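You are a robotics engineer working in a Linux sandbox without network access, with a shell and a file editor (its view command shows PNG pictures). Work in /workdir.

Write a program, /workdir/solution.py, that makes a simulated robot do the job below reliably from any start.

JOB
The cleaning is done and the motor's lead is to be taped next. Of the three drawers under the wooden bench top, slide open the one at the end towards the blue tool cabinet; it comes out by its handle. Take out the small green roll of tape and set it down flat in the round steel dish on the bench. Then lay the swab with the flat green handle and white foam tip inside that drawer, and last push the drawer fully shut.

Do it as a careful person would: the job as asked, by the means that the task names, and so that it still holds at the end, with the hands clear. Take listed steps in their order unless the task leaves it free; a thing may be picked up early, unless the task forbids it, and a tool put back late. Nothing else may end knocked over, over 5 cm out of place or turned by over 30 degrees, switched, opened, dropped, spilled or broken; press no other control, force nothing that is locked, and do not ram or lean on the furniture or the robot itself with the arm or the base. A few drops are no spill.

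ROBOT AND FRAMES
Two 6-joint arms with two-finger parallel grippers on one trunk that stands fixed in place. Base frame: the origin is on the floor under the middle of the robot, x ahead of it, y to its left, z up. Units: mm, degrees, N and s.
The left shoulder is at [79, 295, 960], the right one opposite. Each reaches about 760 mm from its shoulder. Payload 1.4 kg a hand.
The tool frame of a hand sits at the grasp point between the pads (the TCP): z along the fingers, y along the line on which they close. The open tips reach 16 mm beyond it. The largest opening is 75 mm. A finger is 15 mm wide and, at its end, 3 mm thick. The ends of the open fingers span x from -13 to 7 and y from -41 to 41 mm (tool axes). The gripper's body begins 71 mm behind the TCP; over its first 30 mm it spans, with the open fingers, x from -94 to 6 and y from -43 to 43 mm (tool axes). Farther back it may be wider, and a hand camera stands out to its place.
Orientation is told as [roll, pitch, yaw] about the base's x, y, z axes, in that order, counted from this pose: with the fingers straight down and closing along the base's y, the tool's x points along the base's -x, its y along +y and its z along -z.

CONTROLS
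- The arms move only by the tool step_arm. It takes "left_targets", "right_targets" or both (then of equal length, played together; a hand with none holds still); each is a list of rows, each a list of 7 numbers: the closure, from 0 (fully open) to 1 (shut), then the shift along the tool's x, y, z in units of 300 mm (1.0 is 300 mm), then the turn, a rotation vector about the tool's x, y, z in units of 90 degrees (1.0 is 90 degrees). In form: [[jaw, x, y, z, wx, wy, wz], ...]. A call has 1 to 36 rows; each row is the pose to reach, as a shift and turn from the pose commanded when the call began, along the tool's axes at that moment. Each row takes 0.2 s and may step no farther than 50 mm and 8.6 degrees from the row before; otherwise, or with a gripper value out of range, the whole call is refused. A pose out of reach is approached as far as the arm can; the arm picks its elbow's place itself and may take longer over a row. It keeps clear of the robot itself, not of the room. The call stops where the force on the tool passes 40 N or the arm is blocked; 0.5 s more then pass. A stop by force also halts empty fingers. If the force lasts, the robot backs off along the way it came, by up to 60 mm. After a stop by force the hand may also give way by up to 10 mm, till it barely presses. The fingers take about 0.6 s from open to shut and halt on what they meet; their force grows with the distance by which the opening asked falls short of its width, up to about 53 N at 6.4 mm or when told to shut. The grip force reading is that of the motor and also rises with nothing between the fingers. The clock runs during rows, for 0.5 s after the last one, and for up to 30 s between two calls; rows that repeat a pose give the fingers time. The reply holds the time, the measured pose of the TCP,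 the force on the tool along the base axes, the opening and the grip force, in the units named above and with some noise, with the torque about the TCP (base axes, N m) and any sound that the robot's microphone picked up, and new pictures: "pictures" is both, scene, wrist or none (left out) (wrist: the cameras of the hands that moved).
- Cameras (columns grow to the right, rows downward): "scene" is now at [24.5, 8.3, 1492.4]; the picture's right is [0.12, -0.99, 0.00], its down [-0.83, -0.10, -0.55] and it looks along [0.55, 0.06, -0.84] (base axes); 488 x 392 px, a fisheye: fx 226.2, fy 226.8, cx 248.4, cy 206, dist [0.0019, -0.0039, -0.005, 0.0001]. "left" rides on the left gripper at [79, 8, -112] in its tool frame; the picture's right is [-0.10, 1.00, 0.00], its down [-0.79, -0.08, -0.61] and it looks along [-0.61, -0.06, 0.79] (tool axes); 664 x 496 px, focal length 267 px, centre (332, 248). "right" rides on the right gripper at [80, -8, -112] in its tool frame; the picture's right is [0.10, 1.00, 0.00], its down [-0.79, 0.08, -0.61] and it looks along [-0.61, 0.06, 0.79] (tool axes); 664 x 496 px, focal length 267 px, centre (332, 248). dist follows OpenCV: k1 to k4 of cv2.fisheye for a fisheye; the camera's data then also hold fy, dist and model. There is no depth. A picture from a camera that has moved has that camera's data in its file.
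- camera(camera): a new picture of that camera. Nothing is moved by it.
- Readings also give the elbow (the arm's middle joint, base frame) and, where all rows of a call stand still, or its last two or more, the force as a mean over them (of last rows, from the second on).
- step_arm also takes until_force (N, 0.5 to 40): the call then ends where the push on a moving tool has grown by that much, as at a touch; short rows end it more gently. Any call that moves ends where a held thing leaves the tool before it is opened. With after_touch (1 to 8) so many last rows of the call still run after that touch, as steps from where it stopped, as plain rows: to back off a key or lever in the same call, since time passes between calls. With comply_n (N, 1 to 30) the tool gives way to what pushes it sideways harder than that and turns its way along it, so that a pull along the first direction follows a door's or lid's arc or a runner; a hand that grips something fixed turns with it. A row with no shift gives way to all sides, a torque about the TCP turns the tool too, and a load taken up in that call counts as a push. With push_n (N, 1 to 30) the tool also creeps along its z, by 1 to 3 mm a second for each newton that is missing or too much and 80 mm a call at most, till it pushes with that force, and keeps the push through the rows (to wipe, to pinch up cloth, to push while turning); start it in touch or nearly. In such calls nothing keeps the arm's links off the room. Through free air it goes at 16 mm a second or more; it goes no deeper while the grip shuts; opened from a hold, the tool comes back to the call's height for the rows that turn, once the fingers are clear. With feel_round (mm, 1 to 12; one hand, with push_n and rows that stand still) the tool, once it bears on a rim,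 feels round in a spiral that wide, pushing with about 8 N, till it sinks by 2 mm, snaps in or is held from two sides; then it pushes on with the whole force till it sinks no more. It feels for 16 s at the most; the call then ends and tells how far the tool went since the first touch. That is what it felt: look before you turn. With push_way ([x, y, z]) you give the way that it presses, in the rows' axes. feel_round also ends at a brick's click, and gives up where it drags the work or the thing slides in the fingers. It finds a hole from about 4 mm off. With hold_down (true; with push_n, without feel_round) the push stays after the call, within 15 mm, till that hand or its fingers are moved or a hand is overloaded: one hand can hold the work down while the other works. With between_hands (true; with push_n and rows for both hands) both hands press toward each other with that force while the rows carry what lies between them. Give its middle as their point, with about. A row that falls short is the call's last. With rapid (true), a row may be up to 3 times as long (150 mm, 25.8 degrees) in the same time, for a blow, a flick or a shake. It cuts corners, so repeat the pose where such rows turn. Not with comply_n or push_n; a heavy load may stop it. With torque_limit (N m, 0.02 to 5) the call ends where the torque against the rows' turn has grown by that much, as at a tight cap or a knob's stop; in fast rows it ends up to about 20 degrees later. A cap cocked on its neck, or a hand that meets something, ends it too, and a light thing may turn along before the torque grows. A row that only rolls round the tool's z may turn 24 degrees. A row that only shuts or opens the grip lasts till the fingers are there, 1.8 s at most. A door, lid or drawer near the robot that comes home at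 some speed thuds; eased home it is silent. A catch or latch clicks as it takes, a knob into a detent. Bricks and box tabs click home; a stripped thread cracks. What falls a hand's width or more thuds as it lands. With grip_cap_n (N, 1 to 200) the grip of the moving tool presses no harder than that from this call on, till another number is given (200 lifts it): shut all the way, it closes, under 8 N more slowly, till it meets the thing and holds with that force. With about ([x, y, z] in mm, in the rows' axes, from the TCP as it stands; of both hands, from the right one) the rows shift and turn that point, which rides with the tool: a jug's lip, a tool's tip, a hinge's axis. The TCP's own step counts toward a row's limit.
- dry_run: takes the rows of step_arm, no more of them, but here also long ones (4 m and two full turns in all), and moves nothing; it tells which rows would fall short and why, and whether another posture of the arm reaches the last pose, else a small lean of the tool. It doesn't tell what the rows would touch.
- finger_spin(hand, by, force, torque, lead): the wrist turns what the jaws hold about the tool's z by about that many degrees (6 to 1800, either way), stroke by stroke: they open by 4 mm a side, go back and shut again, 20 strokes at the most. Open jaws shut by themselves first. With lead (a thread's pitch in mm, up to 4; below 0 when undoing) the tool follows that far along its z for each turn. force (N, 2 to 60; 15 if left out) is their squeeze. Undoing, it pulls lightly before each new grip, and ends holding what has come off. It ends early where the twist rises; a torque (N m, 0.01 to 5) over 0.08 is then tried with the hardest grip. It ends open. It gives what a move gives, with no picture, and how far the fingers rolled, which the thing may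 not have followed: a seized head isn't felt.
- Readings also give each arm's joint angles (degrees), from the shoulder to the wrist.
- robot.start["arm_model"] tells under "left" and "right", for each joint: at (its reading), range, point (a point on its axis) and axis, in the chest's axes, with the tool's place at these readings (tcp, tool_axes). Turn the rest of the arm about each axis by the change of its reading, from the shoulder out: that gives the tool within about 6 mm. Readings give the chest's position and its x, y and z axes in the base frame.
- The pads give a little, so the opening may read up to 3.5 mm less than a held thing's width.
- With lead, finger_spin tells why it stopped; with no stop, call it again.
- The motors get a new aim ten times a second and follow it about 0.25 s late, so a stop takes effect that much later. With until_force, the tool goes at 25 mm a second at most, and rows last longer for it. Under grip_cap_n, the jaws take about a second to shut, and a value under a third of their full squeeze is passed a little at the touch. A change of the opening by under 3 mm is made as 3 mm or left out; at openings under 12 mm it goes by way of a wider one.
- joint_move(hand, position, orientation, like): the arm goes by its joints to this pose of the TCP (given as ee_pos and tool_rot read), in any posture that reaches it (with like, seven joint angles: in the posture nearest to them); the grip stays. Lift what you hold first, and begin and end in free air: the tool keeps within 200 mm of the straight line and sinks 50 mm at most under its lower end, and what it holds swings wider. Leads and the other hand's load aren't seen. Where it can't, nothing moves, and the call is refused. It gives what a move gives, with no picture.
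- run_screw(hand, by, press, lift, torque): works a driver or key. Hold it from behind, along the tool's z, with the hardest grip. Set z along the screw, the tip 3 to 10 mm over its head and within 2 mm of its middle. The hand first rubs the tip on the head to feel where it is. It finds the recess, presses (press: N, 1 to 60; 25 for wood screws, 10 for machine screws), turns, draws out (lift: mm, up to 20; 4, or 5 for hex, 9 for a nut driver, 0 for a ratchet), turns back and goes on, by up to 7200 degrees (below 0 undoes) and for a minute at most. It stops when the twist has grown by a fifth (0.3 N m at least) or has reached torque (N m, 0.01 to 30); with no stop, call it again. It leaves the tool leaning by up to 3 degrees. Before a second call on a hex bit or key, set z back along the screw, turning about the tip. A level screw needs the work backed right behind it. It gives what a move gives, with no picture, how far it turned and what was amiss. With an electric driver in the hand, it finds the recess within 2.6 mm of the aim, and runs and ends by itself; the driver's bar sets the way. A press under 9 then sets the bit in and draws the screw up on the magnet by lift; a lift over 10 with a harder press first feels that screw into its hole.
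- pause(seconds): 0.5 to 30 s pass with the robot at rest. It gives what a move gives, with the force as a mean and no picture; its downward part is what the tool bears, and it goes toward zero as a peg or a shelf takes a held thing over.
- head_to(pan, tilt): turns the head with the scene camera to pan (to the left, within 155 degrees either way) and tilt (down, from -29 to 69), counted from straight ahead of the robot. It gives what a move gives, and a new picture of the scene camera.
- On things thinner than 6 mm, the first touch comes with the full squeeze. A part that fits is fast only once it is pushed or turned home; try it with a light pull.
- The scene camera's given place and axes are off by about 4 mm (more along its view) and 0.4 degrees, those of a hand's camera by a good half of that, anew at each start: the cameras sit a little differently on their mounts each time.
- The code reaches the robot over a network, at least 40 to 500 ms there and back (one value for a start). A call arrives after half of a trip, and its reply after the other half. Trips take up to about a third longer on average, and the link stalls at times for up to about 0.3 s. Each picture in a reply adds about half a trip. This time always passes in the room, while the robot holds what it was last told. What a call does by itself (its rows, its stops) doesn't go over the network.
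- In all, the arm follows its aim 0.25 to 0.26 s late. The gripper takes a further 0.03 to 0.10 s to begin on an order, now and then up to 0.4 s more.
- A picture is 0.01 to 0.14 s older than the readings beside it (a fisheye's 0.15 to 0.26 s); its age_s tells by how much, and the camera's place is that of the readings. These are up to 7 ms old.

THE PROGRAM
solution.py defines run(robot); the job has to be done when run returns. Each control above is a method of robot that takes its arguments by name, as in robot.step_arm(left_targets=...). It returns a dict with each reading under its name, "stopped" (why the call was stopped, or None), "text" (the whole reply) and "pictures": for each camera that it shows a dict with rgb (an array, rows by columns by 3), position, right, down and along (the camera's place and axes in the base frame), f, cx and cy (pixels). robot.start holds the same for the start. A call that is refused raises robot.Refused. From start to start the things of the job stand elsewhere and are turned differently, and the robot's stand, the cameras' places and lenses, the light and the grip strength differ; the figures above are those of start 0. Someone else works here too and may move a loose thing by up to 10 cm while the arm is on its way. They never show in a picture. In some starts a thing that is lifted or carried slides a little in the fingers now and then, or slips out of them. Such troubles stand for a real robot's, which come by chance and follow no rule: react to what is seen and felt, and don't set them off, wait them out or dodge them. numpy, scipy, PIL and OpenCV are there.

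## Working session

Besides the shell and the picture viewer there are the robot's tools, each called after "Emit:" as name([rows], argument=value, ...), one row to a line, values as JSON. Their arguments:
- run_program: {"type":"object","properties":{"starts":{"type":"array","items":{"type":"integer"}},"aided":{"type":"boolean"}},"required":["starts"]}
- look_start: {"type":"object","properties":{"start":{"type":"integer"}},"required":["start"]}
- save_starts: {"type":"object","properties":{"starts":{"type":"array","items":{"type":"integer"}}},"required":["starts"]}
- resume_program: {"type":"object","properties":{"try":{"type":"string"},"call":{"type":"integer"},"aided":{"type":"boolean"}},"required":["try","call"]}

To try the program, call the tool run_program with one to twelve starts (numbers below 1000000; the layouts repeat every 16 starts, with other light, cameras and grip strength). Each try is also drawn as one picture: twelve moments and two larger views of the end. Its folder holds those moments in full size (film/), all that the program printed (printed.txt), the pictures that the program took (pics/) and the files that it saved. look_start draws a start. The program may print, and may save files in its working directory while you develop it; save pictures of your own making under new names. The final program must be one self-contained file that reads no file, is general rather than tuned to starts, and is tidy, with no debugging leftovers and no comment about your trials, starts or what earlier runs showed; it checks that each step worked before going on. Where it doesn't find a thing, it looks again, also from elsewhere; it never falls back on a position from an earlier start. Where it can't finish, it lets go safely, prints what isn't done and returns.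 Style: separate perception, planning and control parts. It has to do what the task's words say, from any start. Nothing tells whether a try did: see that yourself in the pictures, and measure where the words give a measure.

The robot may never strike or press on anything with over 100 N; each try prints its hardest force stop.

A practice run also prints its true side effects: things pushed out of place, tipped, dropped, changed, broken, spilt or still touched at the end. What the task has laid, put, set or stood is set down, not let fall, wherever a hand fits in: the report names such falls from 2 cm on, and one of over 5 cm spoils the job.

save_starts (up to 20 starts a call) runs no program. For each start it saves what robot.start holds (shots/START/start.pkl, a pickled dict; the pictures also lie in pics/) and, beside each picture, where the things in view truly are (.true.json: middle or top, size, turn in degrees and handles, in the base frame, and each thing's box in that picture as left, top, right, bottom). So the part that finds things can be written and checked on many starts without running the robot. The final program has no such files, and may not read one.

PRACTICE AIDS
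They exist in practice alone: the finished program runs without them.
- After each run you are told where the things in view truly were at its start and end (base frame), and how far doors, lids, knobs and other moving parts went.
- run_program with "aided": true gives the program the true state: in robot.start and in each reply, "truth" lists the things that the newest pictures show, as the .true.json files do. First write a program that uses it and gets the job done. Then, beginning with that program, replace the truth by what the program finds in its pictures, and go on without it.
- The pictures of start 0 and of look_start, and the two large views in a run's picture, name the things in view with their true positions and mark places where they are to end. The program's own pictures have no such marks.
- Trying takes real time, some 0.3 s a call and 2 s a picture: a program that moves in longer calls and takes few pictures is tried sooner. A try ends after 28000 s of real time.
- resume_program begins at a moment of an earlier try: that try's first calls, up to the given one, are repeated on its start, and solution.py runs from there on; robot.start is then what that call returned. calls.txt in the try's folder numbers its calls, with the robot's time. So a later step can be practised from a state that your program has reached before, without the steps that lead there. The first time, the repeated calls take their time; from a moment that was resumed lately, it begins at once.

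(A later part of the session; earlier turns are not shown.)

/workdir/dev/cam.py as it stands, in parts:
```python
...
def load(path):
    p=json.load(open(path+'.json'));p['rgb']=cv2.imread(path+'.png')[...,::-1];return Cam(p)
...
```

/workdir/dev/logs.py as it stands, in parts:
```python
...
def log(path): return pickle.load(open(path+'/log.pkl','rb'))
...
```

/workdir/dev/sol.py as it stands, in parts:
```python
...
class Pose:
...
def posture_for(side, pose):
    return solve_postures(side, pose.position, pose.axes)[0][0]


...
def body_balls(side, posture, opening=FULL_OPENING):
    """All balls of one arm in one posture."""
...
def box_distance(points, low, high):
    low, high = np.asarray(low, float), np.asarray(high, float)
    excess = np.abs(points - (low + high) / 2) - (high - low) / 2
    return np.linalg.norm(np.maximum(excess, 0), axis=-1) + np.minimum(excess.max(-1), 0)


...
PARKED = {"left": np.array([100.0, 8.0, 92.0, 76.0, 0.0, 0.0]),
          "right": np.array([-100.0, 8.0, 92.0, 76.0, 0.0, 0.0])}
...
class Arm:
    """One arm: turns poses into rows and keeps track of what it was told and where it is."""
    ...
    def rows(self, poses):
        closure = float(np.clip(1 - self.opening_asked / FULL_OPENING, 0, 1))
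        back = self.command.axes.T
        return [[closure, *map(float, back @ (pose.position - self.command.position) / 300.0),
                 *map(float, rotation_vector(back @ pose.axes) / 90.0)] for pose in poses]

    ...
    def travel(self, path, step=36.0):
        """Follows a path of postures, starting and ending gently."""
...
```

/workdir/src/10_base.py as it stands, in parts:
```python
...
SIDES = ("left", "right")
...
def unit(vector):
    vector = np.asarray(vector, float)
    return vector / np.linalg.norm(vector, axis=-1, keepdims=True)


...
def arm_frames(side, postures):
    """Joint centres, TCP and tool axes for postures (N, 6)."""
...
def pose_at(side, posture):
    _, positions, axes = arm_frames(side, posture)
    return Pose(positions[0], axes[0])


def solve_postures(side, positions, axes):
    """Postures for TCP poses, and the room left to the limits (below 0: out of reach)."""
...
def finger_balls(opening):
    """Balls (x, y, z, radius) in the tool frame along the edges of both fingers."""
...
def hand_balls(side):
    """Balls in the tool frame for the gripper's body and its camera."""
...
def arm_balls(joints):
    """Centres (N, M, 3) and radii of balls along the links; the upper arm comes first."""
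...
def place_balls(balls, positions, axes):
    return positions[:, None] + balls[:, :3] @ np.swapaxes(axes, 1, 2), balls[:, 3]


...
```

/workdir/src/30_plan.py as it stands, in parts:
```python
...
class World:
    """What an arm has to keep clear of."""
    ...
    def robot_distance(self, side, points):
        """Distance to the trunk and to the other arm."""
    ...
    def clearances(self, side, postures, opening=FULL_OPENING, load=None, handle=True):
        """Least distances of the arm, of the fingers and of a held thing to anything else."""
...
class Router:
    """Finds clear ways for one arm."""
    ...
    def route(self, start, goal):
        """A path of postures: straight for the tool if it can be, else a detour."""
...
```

```bash
cd /workdir && cat src/30_plan.py src/50_control.py
```

```text
# ======================================================================================
# Planning: clearances and paths
# ======================================================================================

def box_distance(points, low, high):
    low, high = np.asarray(low, float), np.asarray(high, float)
    excess = np.abs(points - (low + high) / 2) - (high - low) / 2
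    return np.linalg.norm(np.maximum(excess, 0), axis=-1) + np.minimum(excess.max(-1), 0)


def column_distance(sideways, above):
    """Distance to an upright body, from the distances to its side and to its top."""
    return (np.hypot(np.maximum(sideways, 0), np.maximum(above, 0))
            + np.minimum(np.maximum(sideways, above), 0))


def radial_distance(points, centre):
    return np.hypot(points[..., 0] - centre[0], points[..., 1] - centre[1])


@dataclass(frozen=True)
class World:
    """What an arm has to keep clear of."""
    postures: dict
    bench: Bench = None
    opened: float = 0.0
    clutter: tuple = ()
    dish: np.ndarray = None

    def furniture_distance(self, points, handle=True):
        """Distance to the bench and its drawers, leaving out the surfaces to work on."""
        local = self.bench.to_bench(points)
        left, right = self.bench.span
        front = DRAWER_FRONT - self.opened
        back = BENCH_EDGE + BENCH_DEPTH
        boxes = [([left, BENCH_EDGE, BENCH_UNDERSIDE], [right, back, BENCH_TOP]),
                 ([left + 20, DRAWER_FRONT, 0], [right - 20, back, BENCH_UNDERSIDE]),
                 ([left, BENCH_CLEAR_DEPTH, 0], [right, back, 1300])]
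        bars = [(-self.bench.end * DRAWER_PITCH * k, 0.0) for k in (1, 2)]
        bars += [(0.0, -self.opened)] if handle else []
        boxes += [([u - HANDLE_HALF - 6, v - 6, HANDLE_Z - 6],
                   [u + HANDLE_HALF + 6, v + DRAWER_FRONT, HANDLE_Z + 6]) for u, v in bars]
        if self.opened > 0:
            outer, inner, low = DRAWER_HALF, DRAWER_INNER_HALF, DRAWER_BOTTOM
            boxes += [([-outer, front, low], [outer, front + DRAWER_PANEL, DRAWER_RIM]),
                      ([-outer, front, low], [-inner, DRAWER_FRONT, DRAWER_RIM]),
                      ([inner, front, low], [outer, DRAWER_FRONT, DRAWER_RIM]),
                      ([-outer, front, low], [outer, DRAWER_FRONT, DRAWER_FLOOR])]
        return np.min([box_distance(local, *box) for box in boxes], 0)

    def things_distance(self, points):
        distance = np.full(points.shape[:-1], np.inf)
        for patch in self.clutter:
            distance = np.minimum(distance, patch.distance(points))
        if self.dish is not None:
            rise = np.clip((points[..., 2] - BENCH_TOP) / DISH_HEIGHT, 0, 1)
            wall = DISH_FLOOR_RADIUS + rise * (DISH_RADIUS - DISH_FLOOR_RADIUS)
            distance = np.minimum(distance, column_distance(
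                np.abs(radial_distance(points, self.dish) - wall) - 1,
                points[..., 2] - BENCH_TOP - DISH_HEIGHT))
        return distance

    def robot_distance(self, side, points):
        """Distance to the trunk and to the other arm."""
        other = SIDES[side == "left"]
        distances = [box_distance(points, *PLATE),
                     radial_distance(points, MAST_AT) - MAST_RADIUS,
                     column_distance(radial_distance(points, (0, 0)) - STAND_RADIUS,
                                     points[..., 2] - PLATE[0][2])]
        distances += [column_distance(radial_distance(points, base) - 50.0,
                                      np.abs(points[..., 2] - 930.0) - 70.0)
                      for base in SHOULDER.values()]
        centres, radii = body_balls(other, self.postures[other])
        large = radii > 4.0
        centres, radii = centres[large], np.maximum(radii[large], 20.0)
        squares = ((points**2).sum(-1)[..., None] - 2 * points @ centres.T + (centres**2).sum(-1))
        distances.append((np.sqrt(np.maximum(squares, 0)) - radii - 10.0).min(-1))
        return np.min(distances, 0)

    def clearances(self, side, postures, opening=FULL_OPENING, load=None, handle=True):
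        """Least distances of the arm, of the fingers and of a held thing to anything else."""
        joints, positions, axes = arm_frames(side, postures)
        links, link_radii = arm_balls(joints)
        hand, hand_radii = place_balls(hand_balls(side), positions, axes)
        body = np.concatenate([links[:, 3:], hand], 1)
        body_radii = np.concatenate([link_radii[3:], hand_radii])
        far, far_radii = body[:, 10:], body_radii[10:]
        to_upper_arm = (np.linalg.norm(far[:, :, None] - links[:, None, :6], axis=-1)
                        - far_radii[:, None] - link_radii[:6]).min((1, 2))

        def least(points, radii, with_handle=True):
            distance = np.minimum(self.robot_distance(side, points), self.things_distance(points))
            if self.bench is not None:
                distance = np.minimum(distance, self.furniture_distance(points, with_handle))
            return (distance - radii).min(1)

        arm = np.minimum(least(body, body_radii), to_upper_arm)
        fingers = least(*place_balls(finger_balls(opening), positions, axes), handle)
        held = np.full(len(arm), np.inf)
        if load is not None:
            held = least(*place_balls(load, positions, axes))
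        return arm, fingers, held


@dataclass(frozen=True)
class Router:
    """Finds clear ways for one arm."""
    world: World
    side: str
    opening: float = FULL_OPENING
    load: np.ndarray = None
    margin: float = 25.0

    def clearance(self, postures):
        return np.min(self.world.clearances(self.side, postures, self.opening, self.load), 0)

    @staticmethod
    def between(start, end):
        count = int(np.abs(end - start).max() / 2.0) + 2
        return np.linspace(start, end, count)

    def is_clear(self, path, ends):
        """Whether a path keeps the margin; next to its ends it may be as tight as they are."""
        needed = np.full(len(path), self.margin)
        for posture, room in ends:
            away = np.abs(path - posture).max(1)
            needed = np.minimum(needed, room - 3.0 + 0.5 * away)
        return bool(np.all(self.clearance(path) >= needed))

    def straight(self, poses):
        """Postures along straight lines through poses, or None where one is out of reach."""
        parts = []
        for start, end in zip(poses, poses[1:]):
            distance, angle = start.gap(end)
            count = int(max(distance / 10.0, angle / 2.0)) + 2
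            postures, room = solve_postures(self.side, *start.towards(end, np.linspace(0, 1, count)))
            if room[1:-1].min(initial=1.0) < 0 or np.abs(np.diff(postures, axis=0)).max() > 20:
                return None
            parts.append(postures)
        return np.vstack(parts)

    def route(self, start, goal):
        """A path of postures: straight for the tool if it can be, else a detour."""
        ends = [(posture, self.clearance(posture)[0]) for posture in (start, goal)]
        first, last = pose_at(self.side, start), pose_at(self.side, goal)
        level = max(first.position[2], last.position[2])
        for lift in (None, 0.0, 50.0, 120.0):
            raised = [] if lift is None else [
                pose.shifted(UP * (level + lift - pose.position[2])) for pose in (first, last)]
            path = self.straight([first, *raised, last])
            if path is not None and self.is_clear(path, ends):
                return path
            corners = [start, *(posture_for(self.side, pose) for pose in raised), goal]
            corners = np.clip(corners, POSTURE_MIN + 1, POSTURE_MAX - 1)
            path = np.vstack([self.between(a, b) for a, b in zip(corners, corners[1:])])
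            if self.is_clear(path, ends):
                return path
        return self.detour(start, goal, ends)

    def detour(self, start, goal, ends):
        """Grows a tree from each end until they meet, then cuts the corners."""
        random = np.random.default_rng(0)
        low = np.maximum(np.minimum(start, goal) - 50, POSTURE_MIN + 4)
        high = np.minimum(np.maximum(start, goal) + 50, POSTURE_MAX - 4)
        low[2] = max(low[2], 25.0)
        trees = [[[start]], [[goal]]]

        def nearest(tree, posture):
            return min(tree, key=lambda branch: np.linalg.norm(branch[-1] - posture))

        def joins(a, b):
            return self.is_clear(self.between(a, b), ends)

        for count in range(900):
            grown, other = trees[count % 2], trees[1 - count % 2]
            aim = random.uniform(low, high)
            branch = nearest(grown, aim)
            step = branch[-1] + unit(aim - branch[-1]) * random.uniform(8.0, 45.0)
            step = np.clip(step, low, high)
            if not joins(branch[-1], step):
                continue
            grown.append(branch + [step])
            opposite = nearest(other, step)
            if joins(step, opposite[-1]):
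                corners = branch + [step] + opposite[::-1]
                return self.shortened(corners[::-1] if count % 2 else corners, joins, random)
        return None

    def shortened(self, corners, joins, random):
        path = np.vstack([self.between(a, b) for a, b in zip(corners, corners[1:])])
        for _ in range(60):
            i, j = np.sort(random.integers(0, len(path), 2))
            if j - i > 2 and joins(path[i], path[j]):
                path = np.vstack([path[:i], self.between(path[i], path[j]), path[j + 1:]])
        return path


# ======================================================================================
# Planning: the drawer
# ======================================================================================

HANDLE_OPENING, HANDLE_BACK_OFF = 44.0, 45.0


@dataclass(frozen=True)
class HandleGrip:
    side: str
    axes: np.ndarray
    travel: float

    def pose(self, bench, opened):
        return Pose(bench.handle(opened) + 3.0 * self.axes[:, 2], self.axes)


def plan_handle_grips(world, travels):
    """Grips on the handle that can pull it out and let go of it, the best first."""
    bench = world.bench
    choices = np.array(list(product(range(35, 80, 5), (-90, 90), range(-50, 51, 10))), float)
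    tilt, roll, swing = choices.T
    axes = tool_axes(bench.heading, tilt) @ turn("z", roll) @ turn("y", swing)
    along_bar = axes @ CAMERA_AXIS @ bench.axes[:, 0]
    ranked = []
    for side, travel in product(SIDES, travels):
        corners = bench.to_base([[u, DRAWER_FRONT - travel, 0] for u in (-DRAWER_HALF, DRAWER_HALF)])
        if radial_distance(np.linspace(*corners, 9), (0, 0)).min() < STAND_RADIUS + 40:
            continue
        score = np.full(len(axes), np.inf)
        stations = [(share * travel, 0.0) for share in (0, 0.25, 0.5, 0.75, 1)]
        for opened, back in stations + [(0.0, HANDLE_BACK_OFF), (travel, HANDLE_BACK_OFF)]:
            positions = bench.handle(opened) + (3.0 - back) * axes[:, :, 2]
            postures, room = solve_postures(side, positions, axes)
            live = (room > 6.0) & (score > 0)
            score[~live] = -1.0
            if live.any():
                arm, fingers, _ = replace(world, opened=opened).clearances(
                    side, postures[live], HANDLE_OPENING, handle=False)
                score[live] = np.min([score[live], room[live], arm - 10.0, 6.0 * fingers], 0)
        merit = (np.minimum(score, 20.0) - 0.1 * np.abs(swing) - 0.3 * np.abs(tilt - 60)
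                 - 20.0 * along_bar**2 + 0.25 * travel)
        ranked += [(merit[k], HandleGrip(side, axes[k], travel)) for k in np.flatnonzero(score > 0)]
    return [grip for _, grip in sorted(ranked, key=lambda entry: -entry[0])]


# ======================================================================================
# Control
# ======================================================================================

PARKED = {"left": np.array([100.0, 8.0, 92.0, 76.0, 0.0, 0.0]),
          "right": np.array([-100.0, 8.0, 92.0, 76.0, 0.0, 0.0])}

JOINT_LAG = np.array([0.3, 0.55, 0.5, 0.35, 0.25, 0.3])


class Arm:
    """One arm: turns poses into rows and keeps track of what it was told and where it is."""

    def __init__(self, robot, side):
        self.robot, self.side = robot, side
        self.reply = robot.start
        self.command = self.pose
        self.opening_asked = FULL_OPENING

    def reading(self, name):
        return self.reply[f"{self.side}_{name}"]

    @property
    def pose(self):
        angles = Rotation.from_euler("xyz", self.reading("tool_rot"), degrees=True)
        return Pose(np.array(self.reading("ee_pos")), angles.as_matrix() @ FINGERS_DOWN)

    @property
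    def posture(self):
        return posture_for(self.side, self.pose)

    def rows(self, poses):
        closure = float(np.clip(1 - self.opening_asked / FULL_OPENING, 0, 1))
        back = self.command.axes.T
        return [[closure, *map(float, back @ (pose.position - self.command.position) / 300.0),
                 *map(float, rotation_vector(back @ pose.axes) / 90.0)] for pose in poses]

    def send(self, poses, **options):
        """One call through these poses. Returns whether it ran to its end."""
        options.setdefault("pictures", "none")
        self.reply = self.robot.step_arm(**{f"{self.side}_targets": self.rows(poses)}, **options)
        whole = not self.reply["stopped"] and "out of reach" not in self.reply["text"]
        self.command = poses[-1] if whole else self.pose
        return whole

    def follow(self, poses, **options):
        """Goes through poses, a row each, in as few calls as may be."""
        while poses:
            count = min(36, len(poses))
            while count > 1 and max(self.command.gap(pose)[1] for pose in poses[:count]) > 150:
                count -= 1
            if not self.send(poses[:count], **options):
                return False
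            poses = poses[count:]
        return True

    def slide(self, goal, step=20.0, **options):
        """Moves the command on a straight line."""
        distance, angle = self.command.gap(goal)
        count = int(max(distance / step, angle / 6.0)) + 1
        line = self.command.towards(goal, np.arange(1, count + 1) / count)
        return self.follow([Pose(*pair) for pair in zip(*line)], **options)

    def travel(self, path, step=36.0):
        """Follows a path of postures, starting and ending gently."""
        path = np.vstack([posture_for(self.side, self.command), path[1:]])
        _, positions, axes = arm_frames(self.side, path)
        shifts = np.linalg.norm(np.diff(positions, axis=0), axis=1) / step
        turns = np.linalg.norm(rotation_vector(np.swapaxes(axes[:-1], 1, 2) @ axes[1:]), axis=1)
        swings = np.abs(np.diff(path, axis=0)).max(1)
        progress = np.append(0, np.cumsum(np.max([shifts, turns / 7.5, swings / 9.0], 0) + 1e-9))
        paces = np.ones(int(progress[-1]) + 3)
        paces[[0, -1]] = 0.4
        marks = np.cumsum(paces) / paces.sum() * progress[-1]
        rows = np.stack([np.interp(marks, progress, joint) for joint in path.T], 1)
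        _, positions, axes = arm_frames(self.side, rows)
        return self.follow([Pose(*pair) for pair in zip(positions, axes)])

    def lead(self, aim):
        """The command that brings each joint to its aim, against the joint's friction."""
        now, commanded = self.posture, posture_for(self.side, self.command)
        sense = np.sign(aim - now)
        push = sense * np.clip(sense * (commanded - now), JOINT_LAG, 3.0 * JOINT_LAG)
        return np.where(np.abs(aim - now) > 0.08, aim + push, commanded)

    def reach(self, goal, step=15.0, within=1.5, height_within=4.0, tries=5):
        """Goes straight to a pose nearby and corrects until the arm reads it."""
        aim = posture_for(self.side, goal)
        for _ in range(tries):
            miss = goal.position - self.pose.position
            if np.hypot(*miss[:2]) < within and abs(miss[2]) < height_within:
                return True
            if not self.slide(pose_at(self.side, self.lead(aim)), step):
                return False
        return self.pose.gap(goal)[0] < 3 * height_within

    def set_opening(self, opening, rows=2, **options):
        self.opening_asked = opening
        self.send([self.command] * rows, **options)
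```

```bash
cd /workdir && cat dev/spy.py dev/survey.py dev/logs.py dev/cam.py dev/mont.py dev/layouts.py dev/build.sh
```

```text
import pickle as _pickle, time as _time
_dbg=open('dbg.txt','w')
def dbg(*a):
    print(*a,file=_dbg,flush=True)
class Spy:
    """dev only: logs calls and keeps pictures"""
    def __init__(s, robot, hide=False):
        s._r=robot; s.start=robot.start; s.Refused=robot.Refused; s.log=[('start',{},robot.start)]; s.n=0; s.tag=''; s.truth={}
        s._t(robot.start)
    def _t(s,r):
        for t in r.get('truth',[]) or []: s.truth[t['name']]=t
    def __getattr__(s,name):
        f=getattr(s._r,name)
        def call(**kw):
            r=f(**kw); s.n+=1; s._t(r)
            if name=='step_arm':
                sd='left' if 'left_targets' in kw else 'right'
                ex={k:v for k,v in kw.items() if not k.endswith('targets') and v!='none'}
                note=[l for l in r['text'].split('\n') if ':' not in l or len(l.split(':')[0])>24 and 'joints allow' not in l or l.startswith(('sound','heard'))]
                dbg(f"#{s.n} t={r['time_s']} {sd[0]} n={len(kw[sd+'_targets'])} p={r[sd+'_ee_pos']} F={r[sd+'_wrist_force']} o={r[sd+'_opening']} g={r[sd+'_finger_force']}",ex or '',r['stopped'] or '',note or '')
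            elif name=='pause': dbg(f"#{s.n} pause t={r['time_s']}",r['left_ee_pos'],r['left_wrist_force'],r['right_ee_pos'],r['right_wrist_force'])
            else: dbg(f"#{s.n} {name} {({k:v for k,v in kw.items() if not k.endswith('targets')})}", r['text'][:200] if name=='dry_run' else '')
            s.log.append((s.tag or name,dict(kw,n=s.n),r))
            return r
        return call
    def save(s):
        _pickle.dump(s.log,open('log.pkl','wb'))

def run(robot):
    robot=Spy(robot)
    try: survey(robot)
    finally: robot.save()
def survey(robot):
    np.set_printoptions(precision=1,suppress=True)
    arms={s:Arm(robot,s) for s in SIDES}
    d=robot.truth['right bench drawer'];h=np.array(d['handles'][0]);a=unit(d['axis']);h[2]=0
    bench=Bench(h,float(heading_of(-a)));st=dict(opened=0.0)
    def world(): return World({s:arms[s].posture for s in SIDES},bench,st['opened'])
    def go(side,q,opening=75):
        A=arms[side];p=Router(world(),side,opening).route(A.posture,q)
        if p is None: raise Setback('no route')
        if not A.travel(p): raise Setback('travel')
    for s in sorted(SIDES,key=lambda s:-abs(arms[s].posture[0]-PARKED[s][0])*0): go(s,PARKED[s])
    robot.tag='survey'
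    for pan in (-75,0,75): robot.head_to(pan=pan,tilt=45)
    robot.tag='handle_scene'
    robot.head_to(pan=float(heading_of(h)),tilt=52)
    g=plan_handle_grips(world(),(300,270))[0];A=arms[g.side]
    A.opening_asked=44
    pre=g.pose(bench,0).backed(45)
    go(g.side,posture_for(g.side,pre),44);A.reach(pre)
    robot.tag='handle_pre';robot.camera(camera=g.side)
    A.reach(g.pose(bench,0))
    robot.tag='handle_at';robot.camera(camera=g.side)
    A.set_opening(0,rows=4)
    p0=A.pose.position
    A.slide(A.command.shifted(-bench.inward*g.travel),step=15)
    st['opened']=float((p0-A.pose.position)@bench.inward);dbg('opened',st)
    A.set_opening(44,rows=3)
    A.slide(A.command.backed(45),step=15)
    go(g.side,PARKED[g.side],44)
    robot.tag='drawer_scene'
    robot.head_to(pan=float(heading_of(bench.handle(150))),tilt=58)
    dbg('TRUTH',robot.truth)
    for name in ('insulating tape','steel parts dish','foam swab'):
        c=np.array(robot.truth[name]['centre']);best=None
        for side in SIDES:
            for tilt in range(0,61,10):
                for off in (0,-25,25,-50,50,-80,80):
                    hd=heading_of(c-SHOULDER[side])+off
                    if name=='foam swab': hd=hd+wrap(robot.truth[name]['yaw']-hd,180)
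                    R=tool_axes(hd,tilt);P=Pose(c+UP*(50 if 'dish' in name else 40),R).backed(20)
                    q,room=solve_postures(side,P.position,R)
                    cl=Router(world(),side).clearance(q)[0]
                    if room[0]>6 and cl>15:
                        cost=tilt+abs(off)*.1
                        if best is None or cost<best[0]: best=(cost,side,q[0],P)
        if best is None: dbg('no view',name);continue
        _,side,q,P=best;A=arms[side];A.opening_asked=75
        for s in SIDES:
            if s!=side and np.abs(arms[s].posture-PARKED[s]).max()>10: go(s,PARKED[s])
        go(side,q);A.reach(P)
        robot.tag='view '+name;robot.camera(camera=side)
        dbg('VIEW',name,side,best[0])
import pickle,glob,sys,numpy as np,cv2
def log(path): return pickle.load(open(path+'/log.pkl','rb'))
def pics(L,tag):
    return [(p,r,c) for t,kw,r in L if t==tag for c,p in r.get('pictures',{}).items()]
def bgr(p): return np.ascontiguousarray(p['rgb'][...,::-1])
import numpy as np, cv2, json, pickle
class Cam:
    def __init__(s,p):
        s.rgb=p.get('rgb');s.pos=np.array(p['position'],float)
        R=np.array([p['right'],p['down'],p['along']],float).T
        u,_,v=np.linalg.svd(R);s.R=u@v
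        s.f=np.array([p['f'],p.get('fy',p['f'])]);s.c=np.array([p['cx'],p['cy']]);s.k=np.array(p['dist']) if p.get('model')=='fisheye' else None
    def proj(s,P):
        q=(np.asarray(P,float)-s.pos)@s.R
        if s.k is None: return q[...,:2]/q[...,2:]*s.f+s.c
        r=np.hypot(q[...,0],q[...,1]);t=np.arctan2(r,q[...,2])
        td=t*(1+s.k[0]*t**2+s.k[1]*t**4+s.k[2]*t**6+s.k[3]*t**8)
        return q[...,:2]*(td/np.maximum(r,1e-9))[...,None]*s.f+s.c
    def ray(s,uv):
        m=(np.asarray(uv,float)-s.c)/s.f
        if s.k is None: d=np.concatenate([m,np.ones_like(m[...,:1])],-1)
        else:
            td=np.linalg.norm(m,axis=-1);t=td.copy()
            for _ in range(8): t=td/(1+s.k[0]*t**2+s.k[1]*t**4+s.k[2]*t**6+s.k[3]*t**8)
            d=np.concatenate([m*(np.sin(t)/np.maximum(td,1e-9))[...,None],np.cos(t)[...,None]],-1)
        d=d@s.R.T
        return d/np.linalg.norm(d,axis=-1,keepdims=True)
    def hit(s,uv,z):
        d=s.ray(uv);return s.pos+d*((z-s.pos[2])/d[...,2])[...,None]
def load(path):
    p=json.load(open(path+'.json'));p['rgb']=cv2.imread(path+'.png')[...,::-1];return Cam(p)
def top(c,o,ex,ey,xr,yr,z,res):
    X,Y=np.meshgrid(np.arange(*xr,res),np.arange(yr[1],yr[0],-res))
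    P=np.array([o[0],o[1],z])+X[...,None]*ex+Y[...,None]*ey
    uv=c.proj(P).astype(np.float32)
    return cv2.remap(np.ascontiguousarray(c.rgb[...,::-1]),uv[...,0],uv[...,1],cv2.INTER_CUBIC)
def grid(im,xr,yr,res,step=100,gamma=0.6):
    im=(255*(im/255.)**gamma).astype(np.uint8)
    for x in range(int(np.ceil(xr[0]/step))*step,xr[1],step):
        px=int((x-xr[0])/res);im[::4,px]=(0,255,255);cv2.putText(im,str(x),(px+2,12),0,0.4,(0,255,255))
    for y in range(int(np.ceil(yr[0]/step))*step,yr[1],step):
        py=min(int((yr[1]-y)/res),im.shape[0]-1);im[py,::4]=(0,255,255);cv2.putText(im,str(y),(2,py-2),0,0.4,(0,255,255))
    return im
import sys,cv2,numpy as np
def mont(ims,cols,out,scale=1.0,gamma=1.0):
    ims=[cv2.imread(i) if isinstance(i,str) else i for i in ims]
    h=max(i.shape[0] for i in ims);w=max(i.shape[1] for i in ims)
    rows=-(-len(ims)//cols);M=np.zeros((rows*h,cols*w,3),np.uint8)
    for k,i in enumerate(ims): M[k//cols*h:k//cols*h+i.shape[0],k%cols*w:k%cols*w+i.shape[1]]=i
    if scale!=1: M=cv2.resize(M,None,fx=scale,fy=scale,interpolation=cv2.INTER_AREA if scale<1 else cv2.INTER_CUBIC)
    if gamma!=1: M=(255*(M/255.)**gamma).astype(np.uint8)
    cv2.imwrite(out,M)
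if __name__=='__main__':
    mont(sys.argv[4:],int(sys.argv[1]),'/workdir/v.png',float(sys.argv[2]),float(sys.argv[3]))
import json,pickle,numpy as np
def truth(i):
    th={}
    for c in ['scene','left','right']:
        for t in json.load(open(f'/workdir/shots/{i}/pics/000_{c}.true.json'))['things']: th[t['name']]=t
    return th
def start(i): return pickle.load(open(f'/workdir/shots/{i}/start.pkl','rb'))
def bench_of(th,S):
    d=th['right bench drawer'];h=np.array(d['handles'][0]);a=np.array(d['axis']);a/=np.linalg.norm(a);h=h-a*d['now'];h[2]=0
    return S.Bench(h,float(S.heading_of(-a)))
#!/bin/bash
# usage: build.sh [extra dev file]
cd /workdir; cat src/*.py $@ > solution.py; cat src/*.py > dev/sol.py
```

```bash
cd /workdir && for s in 21 29 31 24; do echo == $s; tail -4 runs/008_start$s/dbg.txt | cut -c1-700; done
```

```text
== 21
opened {'opened': 298.5404830169603}
#21 t=47.0 l n=3 p=[276.2, 311.4, 684.9] F=[0.4, 0.8, -0.4] o=44.2 g=0.0   ["left hand out of reach, approached as far as the arm can: row 1 (row 1: the arm can't take that pose from this posture; short by 0.0 mm and 7.0 degrees)"]
#22 t=48.6 l n=3 p=[247.9, 322.1, 708.8] F=[2.2, -2.7, -3.2] o=44.4 g=0.1   ["left hand out of reach, approached as far as the arm can: row 3 (row 3: the arm would meet the robot's body; short by 10.0 mm and 0.0 degrees)"]
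#23 t=49.8 l n=17 p=[248.0, 322.1, 708.8] F=[0.9, -2.2, -4.6] o=44.4 g=0.0   ["left hand out of reach, approached as far as the arm can: row 1 (row 1: the arm would meet the robot's body; short by 13.0 mm and 2.0 degrees)"]
== 29
opened {'opened': 296.772716063994}
#14 t=35.5 l n=3 p=[269.3, 297.6, 702.9] F=[0.0, -1.2, 1.2] o=44.0 g=0.1   
#15 t=36.6 l n=3 p=[254.6, 311.2, 709.0] F=[0.2, -1.4, -2.6] o=44.0 g=0.0   ["left hand out of reach, approached as far as the arm can: row 2 (row 2: the arm would meet the robot's body; short by 9.0 mm and 0.0 degrees)"]
#16 t=38.2 l n=17 p=[254.7, 311.2, 709.0] F=[-0.5, -1.3, -3.4] o=44.0 g=0.1   ["left hand out of reach, approached as far as the arm can: row 1 (row 1: the arm would meet the robot's body; short by 14.0 mm and 3.0 degrees)"]
== 31
opened {'opened': 298.54048301696037}
#16 t=37.2 l n=3 p=[265.8, 225.5, 700.5] F=[1.2, -0.8, 0.2] o=43.7 g=0.0   
#17 t=38.5 l n=4 p=[252.4, 243.1, 708.0] F=[-0.4, -2.0, -3.1] o=43.7 g=0.0   ["left hand out of reach, approached as far as the arm can: row 3 (row 3: the arm would meet the robot's body; short by 12.0 mm and 0.0 degrees)"]
#18 t=40.5 l n=21 p=[252.4, 243.2, 708.0] F=[0.4, -2.0, -3.1] o=43.7 g=0.0   ["left hand out of reach, approached as far as the arm can: row 1 (row 1: the arm would meet the robot's body; short by 13.0 mm and 2.0 degrees)"]
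== 24
#20 t=45.7 l n=24 p=[14.8, 578.2, 1000.8] F=[1.1, -2.1, -3.9] o=43.8 g=0.0   
#21 head_to {'pan': 7.022078861484076, 'tilt': 58} 
TRUTH {'right bench drawer': {'name': 'right bench drawer', 'centre': [472.0, 22.0, 691.0], 'handles': [[339.0, 154.0, 705.0]], 'moves': 'slides', 'axis': [-0.71, 0.71, 0.0], 'now': 291.2, 'shut_open': [0.0, 330.0]}, 'steel parts dish': {'name': 'steel parts dish', 'centre': [775.0, -199.0, 813.0], 'size': [112.0, 109.0, 27.0], 'yaw': 61.0, 'tilt': 0, 'foot_top_z': [800.0, 827.0]}, 'foam swab': {'name': 'foam swab', 'centre': [515.0, -187.0, 806.0], 'size': [125.0, 20.0, 14.0], 'yaw': -83.0, 'tilt': 1, 'foot_top_z': [798.0, 815.0]}, 'felt oiler': {'name': 'felt oiler', 'centre': [665.0, -365.0, 807.0], 'size': [140.0, 14.0, 14.0], 'yaw': -132.0, 'tilt': 0, 'foot_top_z': [800.0, 814.0]}, 'tap
#22 t=53.0 l n=36 p=[513.0, 214.2, 1025.7] F=[7.9, -0.5, 2.8] o=74.8 g=0.0   ['left hand out of reach, approached as far as the arm can: row 23 (row 23: joint 4 at its end (1 is at the shoulder); short by 12.0 mm and 1.0 degrees)']
```

```bash
cd /workdir && python3 - <<'E'
import sys;sys.path.insert(0,'dev')
from logs import *
for s in (21,29,31,24):
    L=log(f'runs/008_start{s}')
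    t,kw,r=L[-1]
    print(s,r['text'][:1100]);print()
E
```

```text
21 time_s: 49.8
left_ee_pos: [248.0, 322.1, 708.8]
left_tool_rot: [-59.7, 1.4, 27.7]
left_wrist_force: [0.9, -2.2, -4.6]
left_ft_torque: [0.02, -0.28, 0.16]
left_opening: 44.4
left_finger_force: 0.0
left_joint angles: [-46.5, 56.4, 0.0, 130.0, 23.4, 35.5, -33.6]
left_elbow: [225.0, 474.0, 1106.1]
left hand out of reach, approached as far as the arm can: row 1 (row 1: the arm would meet the robot's body; short by 13.0 mm and 2.0 degrees)
right_ee_pos: [11.5, -577.0, 996.1]
right_tool_rot: [-0.1, -4.3, -99.7]
right_wrist_force: [0.3, 2.7, -1.5]
right_ft_torque: [-0.02, 0.01, 0.03]
right_opening: 75.0
right_finger_force: 0.1
right_joint angles: [-99.8, 7.7, 0.0, 92.1, 75.8, 90.1, -0.1]
right_elbow: [51.1, -355.0, 1222.0]
left joints allow a turn about the tool's z of: [80.0, 0.0]
chest position: [0.0, -0.2, 960.0]
chest axes: [[1.0, 0.0, 0.0], [0.0, 1.0, 0.0], [0.0, 0.0, 1.0]]
head pan, tilt: [10.8, 52.1]

29 time_s: 38.2
left_ee_pos: [254.7, 311.2, 709.0]
left_tool_rot: [-61.6, 10.8, 27.5]
left_wrist_force: [-0.5, -1.3, -3.4]
left_ft_torque: [-0.03, 0.01, 0.08]
left_opening: 44.0
left_finger_force: 0.1
left_joint angles: [-43.3, 60.9, 0.0, 124.5, 29.4, 34.6, -27.9]
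left_elbow: [243.0, 472.0, 1088.9]
left hand out of reach, approached as far as the arm can: row 1 (row 1: the arm would meet the robot's body; short by 14.0 mm and 3.0 degrees)
right_ee_pos: [11.4, -576.5, 995.6]
right_tool_rot: [-0.2, -4.2, -99.7]
right_wrist_force: [0.5, 3.1, -1.0]
right_ft_torque: [0.0, 0.06, 0.03]
right_opening: 75.0
right_finger_force: 0.0
right_joint angles: [-99.8, 7.7, 0.0, 92.3, 75.8, 90.2, -0.2]
right_elbow: [50.9, -354.2, 1222.1]
left joints allow a turn about the tool's z of: [90.0, 0.0]
chest position: [0.1, 0.0, 960.1]
chest axes: [[1.0, 0.0, 0.0], [0.0, 1.0, 0.0], [0.0, 0.0, 1.0]]
head pan, tilt: [10.9, 52.0]

31 time_s: 40.5
left_ee_pos: [252.4, 243.2, 708.0]
left_tool_rot: [-61.2, 11.2, 27.9]
left_wrist_force: [0.4, -2.0, -3.1]
left_ft_torque: [-0.02, -0.03, 0.0]
left_opening: 43.7
left_finger_force: 0.0
left_joint angles: [-29.4, 57.7, 0.0, 141.2, -4.9, 29.1, -3.2]
left_elbow: [271.9, 420.0, 1100.9]
left hand out of reach, approached as far as the arm can: row 1 (row 1: the arm would meet the robot's body; short by 13.0 mm and 2.0 degrees)
right_ee_pos: [9.9, -575.4, 995.9]
right_tool_rot: [-0.1, -4.1, -99.6]
right_wrist_force: [1.1, 1.3, -1.1]
right_ft_torque: [0.0, 0.08, 0.03]
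right_opening: 75.1
right_finger_force: 0.1
right_joint angles: [-100.2, 7.6, 0.0, 92.3, 76.0, 90.1, -0.5]
right_elbow: [50.0, -354.0, 1222.0]
left joints allow a turn about the tool's z of: [110.0, 0.0]
chest position: [0.1, 0.1, 960.0]
chest axes: [[1.0, 0.0, 0.0], [0.0, 1.0, 0.0], [0.0, 0.0, 1.0]]
head pan, tilt: [2.3, 51.9]

24 time_s: 53.0
left_ee_pos: [513.0, 214.2, 1025.7]
left_tool_rot: [-0.5, -17.9, -10.6]
left_wrist_force: [7.9, -0.5, 2.8]
left_ft_torque: [0.05, 0.11, -0.07]
left_opening: 74.8
left_finger_force: 0.0
left_joint angles: [10.6, 45.8, 0.0, 28.6, 87.7, 89.5, -0.1]
left_elbow: [265.9, 262.0, 1143.9]
left hand out of reach, approached as far as the arm can: row 23 (row 23: joint 4 at its end (1 is at the shoulder); short by 12.0 mm and 1.0 degrees)
right_ee_pos: [11.7, -577.3, 995.8]
right_tool_rot: [-0.2, -4.2, -99.8]
right_wrist_force: [1.0, 2.2, -1.1]
right_ft_torque: [-0.03, -0.03, 0.04]
right_opening: 75.1
right_finger_force: 0.1
right_joint angles: [-99.8, 7.9, 0.0, 92.0, 75.9, 90.2, 0.0]
right_elbow: [49.9, -354.9, 1220.8]
left joints allow a turn about the tool's z of: [120.0, -120.0]
chest position: [0.2, 0.0, 960.0]
chest axes: [[1.0, -0.0001, -0.0001], [0.0001, 1.0, 0.0], [0.0001, 0.0, 1.0]]
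head pan, tilt: [7.1, 58.0]
```

```bash
cd /workdir && cat > dev/t4.py <<'E'
import sys;sys.path.insert(0,'dev')
from logs import *
import sol as S
from scipy.spatial.transform import Rotation
import glob
np.set_printoptions(precision=1,suppress=True,linewidth=200)
def pose(r,side):
    return S.Pose(np.array(r[side+'_ee_pos']),Rotation.from_euler('xyz',r[side+'_tool_rot'],degrees=True).as_matrix()@S.FINGERS_DOWN)
for d in sorted(glob.glob('runs/00*')):
    try: L=log(d)
    except Exception as e: continue
    for t,kw,r in L:
        if 'text' in r and "robot's body" in r['text'] and 'left_ee_pos' in r:
            side='left' if 'left_targets' in kw else 'right'
            q=S.posture_for(side,pose(r,side))
            c,rad=S.body_balls(side,q,r[side+'_opening'])
            dist=S.box_distance(c,*S.PLATE)-rad
            dist[:3]=999
            k=np.argsort(dist)[:3]
            print(d[5:],kw.get('n'),side,q,[(int(i),c[i].round().tolist(),round(dist[i])) for i in k],[l for l in r['text'].split('\n') if 'body' in l][0][-75:])
E
python3 dev/t4.py; cat runs/008_start21/calls.txt | tail -5 | cut -c1-300
```

```text
19 40.1 s step_arm
20 45.3 s step_arm
21 47.0 s step_arm
22 48.6 s step_arm
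23 49.8 s step_armTraceback (most recent call last):
  File "/workdir/dev/t4.py", line 12, in <module>
    for t,kw,r in L:
        ^^^^^^
ValueError: not enough values to unpack (expected 3, got 2)
```

```bash
cd /workdir && ls runs/008_start21 runs/008_start21/film; python3 dev/mont.py 2 0.8 0.8 $(ls runs/008_start21/film/* | tail -2) $(ls runs/008_start31/film/* | tail -2)
```

```text
runs/008_start21:
calls.txt
dbg.txt
film
film.png
log.pkl
pics
printed.txt
solution.py

runs/008_start21/film:
00_0s.png
01_9s.png
02_11s.png
03_13s.png
04_16s.png
05_18s.png
06_18s.png
07_26s.png
08_33s.png
09_38s.png
10_45s.png
11_50s.png
```

```bash
cd /workdir && sed -i "s#runs/00\*#runs/00[5-9]*#" dev/t4.py && python3 dev/t4.py
```

```text
008_start21 22 left [ 46.5  56.4 130.   23.4 -54.4  33.6] [(15, [222.0, 471.0, 792.0], 57), (32, [131.0, 376.0, 761.0], 62), (31, [143.0, 391.0, 765.0], 64)] w 3: the arm would meet the robot's body; short by 10.0 mm and 0.0 degrees)
008_start21 23 left [ 46.5  56.4 130.   23.4 -54.4  33.6] [(15, [222.0, 471.0, 792.0], 57), (32, [131.0, 376.0, 761.0], 62), (31, [143.0, 391.0, 765.0], 64)] w 1: the arm would meet the robot's body; short by 13.0 mm and 2.0 degrees)
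008_start29 15 left [ 43.2  60.8 124.6  29.4 -55.3  27.9] [(32, [145.0, 371.0, 770.0], 53), (31, [158.0, 386.0, 771.0], 58), (30, [173.0, 394.0, 768.0], 63)] ow 2: the arm would meet the robot's body; short by 9.0 mm and 0.0 degrees)
008_start29 16 left [ 43.2  60.8 124.6  29.4 -55.4  27.9] [(32, [145.0, 371.0, 770.0], 53), (31, [158.0, 386.0, 771.0], 58), (30, [173.0, 394.0, 768.0], 63)] w 1: the arm would meet the robot's body; short by 14.0 mm and 3.0 degrees)
008_start31 17 left [ 29.4  57.7 141.2  -4.9 -60.8   3.2] [(13, [252.0, 408.0, 850.0], 52), (32, [143.0, 303.0, 771.0], 52), (12, [252.0, 408.0, 850.0], 58)] w 3: the arm would meet the robot's body; short by 12.0 mm and 0.0 degrees)
008_start31 18 left [ 29.5  57.7 141.3  -5.1 -60.9   3.1] [(13, [252.0, 408.0, 850.0], 52), (32, [143.0, 303.0, 771.0], 52), (12, [252.0, 408.0, 850.0], 58)] w 1: the arm would meet the robot's body; short by 13.0 mm and 2.0 degrees)
```

View /workdir/v.png

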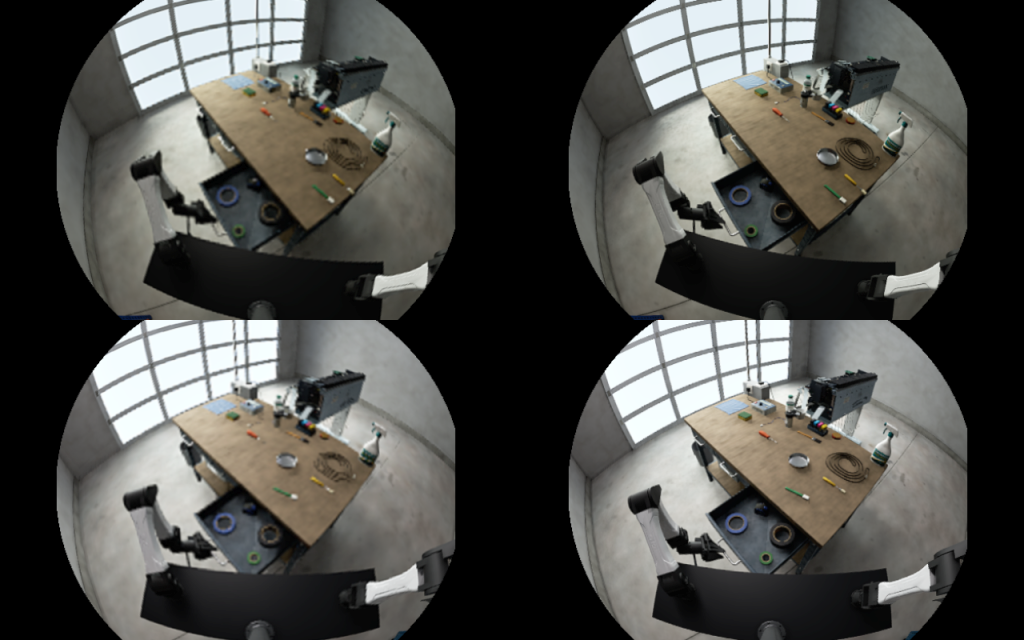

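View /workdir/runs/008_start21/film.png

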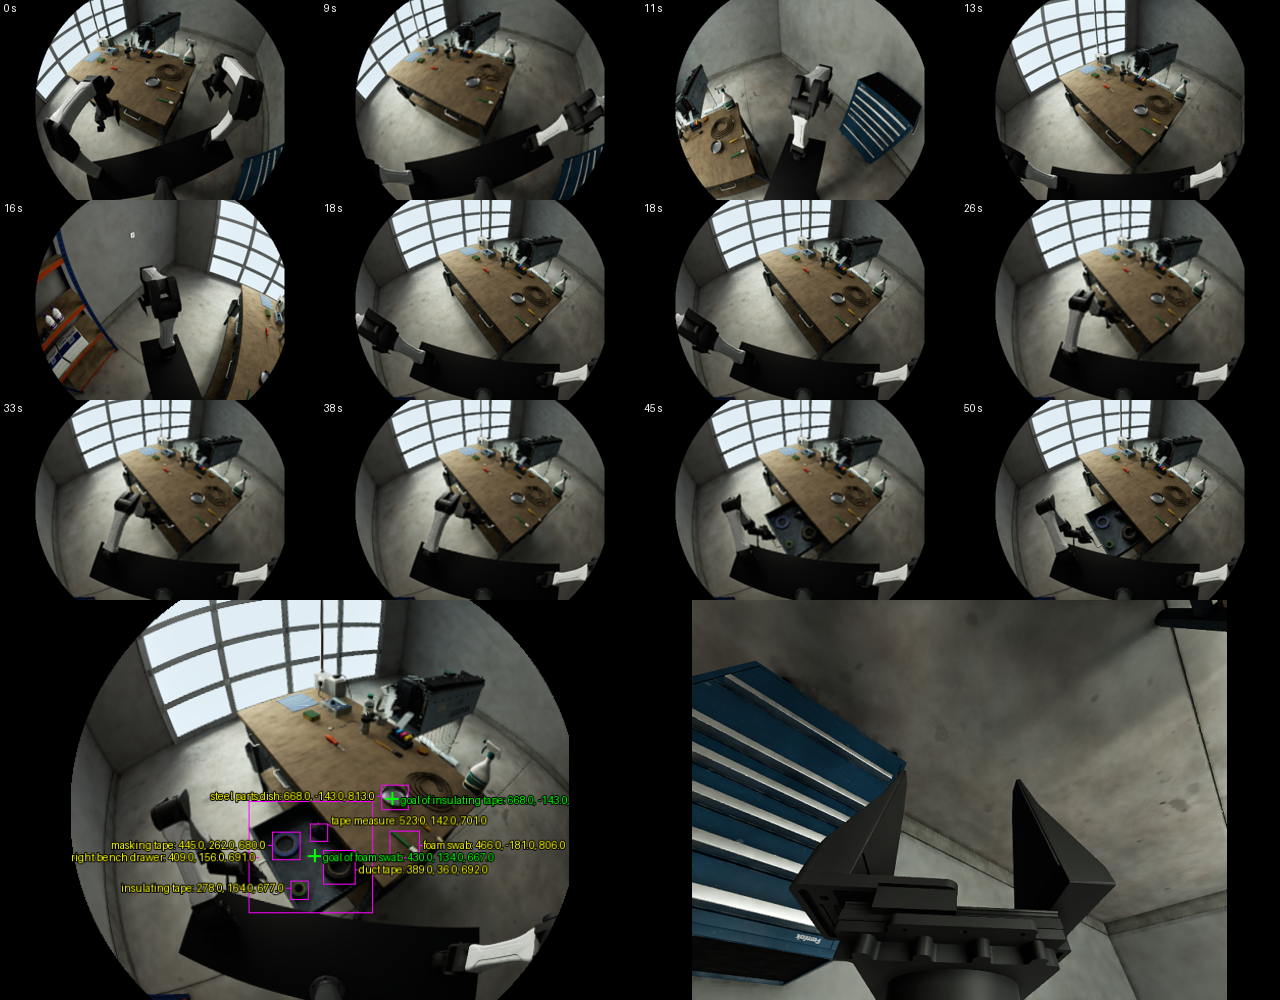

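```bash
cd /workdir && grep -h "dry_run" -A3 runs/*/dbg.txt | head -12 | cut -c1-400; grep -rh "would fall short" runs/*/printed.txt | head -3 | cut -c1-600
```

```text
{'stopped': None, 'text': 'left hand would fall short: row 2 (row 2: joint 4 at its end (1 is at the shoulder); short by 507.0 mm and 0.0 degrees; no clear posture reaches the last pose from here)', 'left hand would fall short': 'row 2 (row 2: joint 4 at its end (1 is at the shoulder); short by 507.0 mm and 0.0 degrees; no clear posture reaches the last pose from here)', 'truth': [{'name': 'right bench drawer', 'centre': [678.0, -114.0, 691.0], 'handles': [[545.0, 19.0, 705.0]], 'moves': 'slides', 'axis': [-0.71, 0.71, 0.0], 'now': 0.0, 'shut_open': [0.0, 330.0]}, {'name': 'steel parts dish', 
```

```bash
cd /workdir && cat > dev/x2.py <<'E'

import re
def run(robot):
    arms={s:Arm(robot,s) for s in SIDES}
    def world(): return World({s:arms[s].posture for s in SIDES})
    for s in SIDES:
        A=arms[s];A.travel(Router(world(),s).route(A.posture,PARKED[s]))
    side='left';A=arms[side]
    A.travel(Router(world(),side).route(A.posture,np.array([60,20,80,60,0,0.])))
    W=world();rng=np.random.default_rng(1);q0=posture_for(side,A.command)
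    def clear(q):
        a,f,_=W.clearances(side,q,44);return np.minimum(a,f)
    def plate(q):
        joints,positions,axes=arm_frames(side,q)
        links,lr=arm_balls(joints);hand,hr=place_balls(np.vstack([hand_balls(side),finger_balls(44)[::5]]),positions,axes)
        P=np.concatenate([links[:,6:],hand],1);R=np.concatenate([lr[6:],hr])
        return (W.robot_distance(side,P)-R).min(1)
    out=[];A.opening_asked=44
    while len(out)<420:
        q=rng.uniform([-70,0,30,-80,-80,-100],[110,100,165,80,80,100],(400,6))
        _,pos,ax=arm_frames(side,q);c=plate(q)
        ok=(c>75)&(c<110)&(pos[:,2]>640)&(pos[:,2]<1000)&(ax[:,2,2]<0.1)&(pos[:,0]>120)
        for qq in q[ok][:12]:
            path=np.linspace(q0,qq,16)
            if plate(path).min()<70 or clear(path).min()<30: continue
            p=pose_at(side,qq)
            g=np.array([plate(solve_postures(side,p.position+d*5,p.axes)[0])[0]-plate(qq)[0] for d in np.eye(3)])
            if np.linalg.norm(g)<2: continue
            d=-unit(unit(g)+rng.normal(size=3)*.2)
            P=p.position+d*5*np.arange(1,22)[:,None]
            Q,room=solve_postures(side,P,p.axes)
            if room[:14].min()<4: continue
            poses=[pose_at(side,x) for x in path[1:]]+[Pose(x,p.axes) for x in P]
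            try: r=robot.dry_run(left_targets=A.rows(poses))
            except robot.Refused as e: continue
            out.append((np.vstack([path[1:],Q]),r['text']))
    import pickle;pickle.dump(out,open('probe.pkl','wb'))
    for o in out[:4]: print(o[1][:300])
E
dev/build.sh dev/x2.py
```

```text
(no output)
```

Emit:
run_program(starts=[2])

```text
start 2: the program ran to its end; ended at 72 s after 423 calls; force stops 0; side effects: none; picture: runs/009_start2/film.png
truly, at the start (base frame, mm): right bench drawer middle [678.0, -114.0, 691.0], slid to 0.0 (shut 0.0, open 330.0); steel parts dish middle [660.0, -36.0, 813.0], turned -147.0 degrees; foam swab middle [565.0, -174.0, 806.0], turned 41.0 degrees
truly, at the end (base frame, mm): right bench drawer middle [678.0, -114.0, 691.0], slid to 0.0 (shut 0.0, open 330.0); steel parts dish middle [660.0, -36.0, 813.0], turned -147.0 degrees; foam swab middle [565.0, -174.0, 806.0], turned 41.0 degrees
truly, parts that move: right bench drawer slides from 0 (shut) to 330 (open) mm: 0 at the start, 0 to 0 on the way, 0 at the end
left hand would fall short: row 33, 34, 35, 36 (row 33: the arm would meet the robot's body; short by 5.0 mm and 0.0 degrees; no clear posture reaches the last pose from here; it does with the tool turned by [-3.0, 14.0, 3.0] degrees about the base axes)
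every row is in reach
left hand would fall short: row 14, 33, 34, 35, 36 (row 14: the arm is stretched; short by 87.0 mm and 307.0 degrees; no clear posture reaches the last pose from here; it does with the tool turned by [-9.0, -1.0, -12.0] degrees about the base axes)
left hand would fall short: row 31, 32, 33, 34, 35, 36 (row 31: the arm would meet the robot's body; short by 4.0 mm and 0.0 degrees; no clear posture reaches the last pose from here; it does with the tool turned by [-5.0, 11.0, -8.0] degrees about the base axes)
```

```bash
cd /workdir && cat > dev/t5.py <<'E'
import sys;sys.path.insert(0,'dev')
import pickle,re,numpy as np,collections
import sol as S
np.set_printoptions(precision=1,suppress=True,linewidth=200)
out=pickle.load(open('runs/009_start2/probe.pkl','rb'))
cnt=collections.Counter();B=[];F=[]
for Q,t in out:
    m=re.search(r"\(row (\d+): ([^;]*); short by ([\d.]+) mm and ([\d.]+)",t)
    if not m: cnt['ok']+=1;F.append(Q[15:]);continue
    row=int(m[1]);cnt[(m[2],row>15)]+=1
    if 'body' in m[2] and row>15:
        B.append((Q[row-2]+Q[row-1])/2);F.append(Q[15:row-1])
print(cnt)
B=np.array(B);F=np.vstack(F);pickle.dump((B,F),open('dev/bf.pkl','wb'))
def balls(q):
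    joints,pos,ax=S.arm_frames('left',q);links,lr=S.arm_balls(joints)
    hand,hr=S.place_balls(np.vstack([S.hand_balls('left'),S.finger_balls(44)]),pos,ax)
    return np.concatenate([links,hand],1),np.concatenate([lr,hr])
P,R=balls(B);d=S.box_distance(P,*S.PLATE)-R;d[:,:6]=999
k=d.argmin(1);dm=d.min(1)
for g in sorted(set(np.minimum(k,34))):
    s=np.minimum(k,34)==g
    print(g,s.sum(),np.percentile(dm[s],[0,10,50,90,100]))
import matplotlib;matplotlib.use('Agg');import matplotlib.pyplot as plt
C=P[np.arange(len(P)),k]
fig,a=plt.subplots(1,2,figsize=(12,5))
s=a[0].scatter(C[:,0],C[:,2],c=dm,cmap='jet');a[1].scatter(C[:,0],C[:,1],c=dm,cmap='jet');plt.colorbar(s);plt.savefig('v.png',dpi=80)
E
python3 dev/t5.py
```

```text
Counter({("the arm would meet the robot's body", True): 211, 'ok': 152, ('joint 6 at its end (1 is at the shoulder)', False): 16, ('joint 4 at its end (1 is at the shoulder)', False): 9, ('joint 3 at its end (1 is at the shoulder)', True): 7, ('the arm is stretched', False): 6, ("the arm would meet the robot's body", False): 6, ('joint 4 at its end (1 is at the shoulder)', True): 6, ("the arm can't take that pose from this posture", False): 3, ('joint 6 at its end (1 is at the shoulder)', True): 2, ('joint 4, 6 at its end (1 is at the shoulder)', False): 2})
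7 1 [29.1 29.1 29.1 29.1 29.1]
8 1 [10.4 10.4 10.4 10.4 10.4]
10 1 [12.2 12.2 12.2 12.2 12.2]
11 1 [37.5 37.5 37.5 37.5 37.5]
13 38 [-9.3 -4.   3.8 15.1 37. ]
15 9 [-8.3 -7.   3.5 18.2 23.8]
17 10 [ 5.4  5.5 20.1 33.2 63. ]
19 7 [ 1.8  9.5 24.5 44.5 63.9]
20 2 [18.2 21.6 35.4 49.2 52.6]
22 6 [19.6 22.  32.8 44.7 44.7]
23 13 [ 4.6 10.7 18.2 48.3 56.7]
25 6 [ 4.6  5.6 20.9 43.4 43.5]
26 1 [5.8 5.8 5.8 5.8 5.8]
27 1 [-4.5 -4.5 -4.5 -4.5 -4.5]
30 1 [1.7 1.7 1.7 1.7 1.7]
31 5 [ 9.  10.2 25.2 45.5 48.2]
32 75 [-16.4  -5.2   8.5  38.3  50.3]
33 1 [27.9 27.9 27.9 27.9 27.9]
34 32 [-5.4 -0.7 14.6 35.8 50.1]Traceback (most recent call last):
  File "/workdir/dev/t5.py", line 24, in <module>
    import matplotlib;matplotlib.use('Agg');import matplotlib.pyplot as plt
    ^^^^^^^^^^^^^^^^^
ModuleNotFoundError: No module named 'matplotlib'
```

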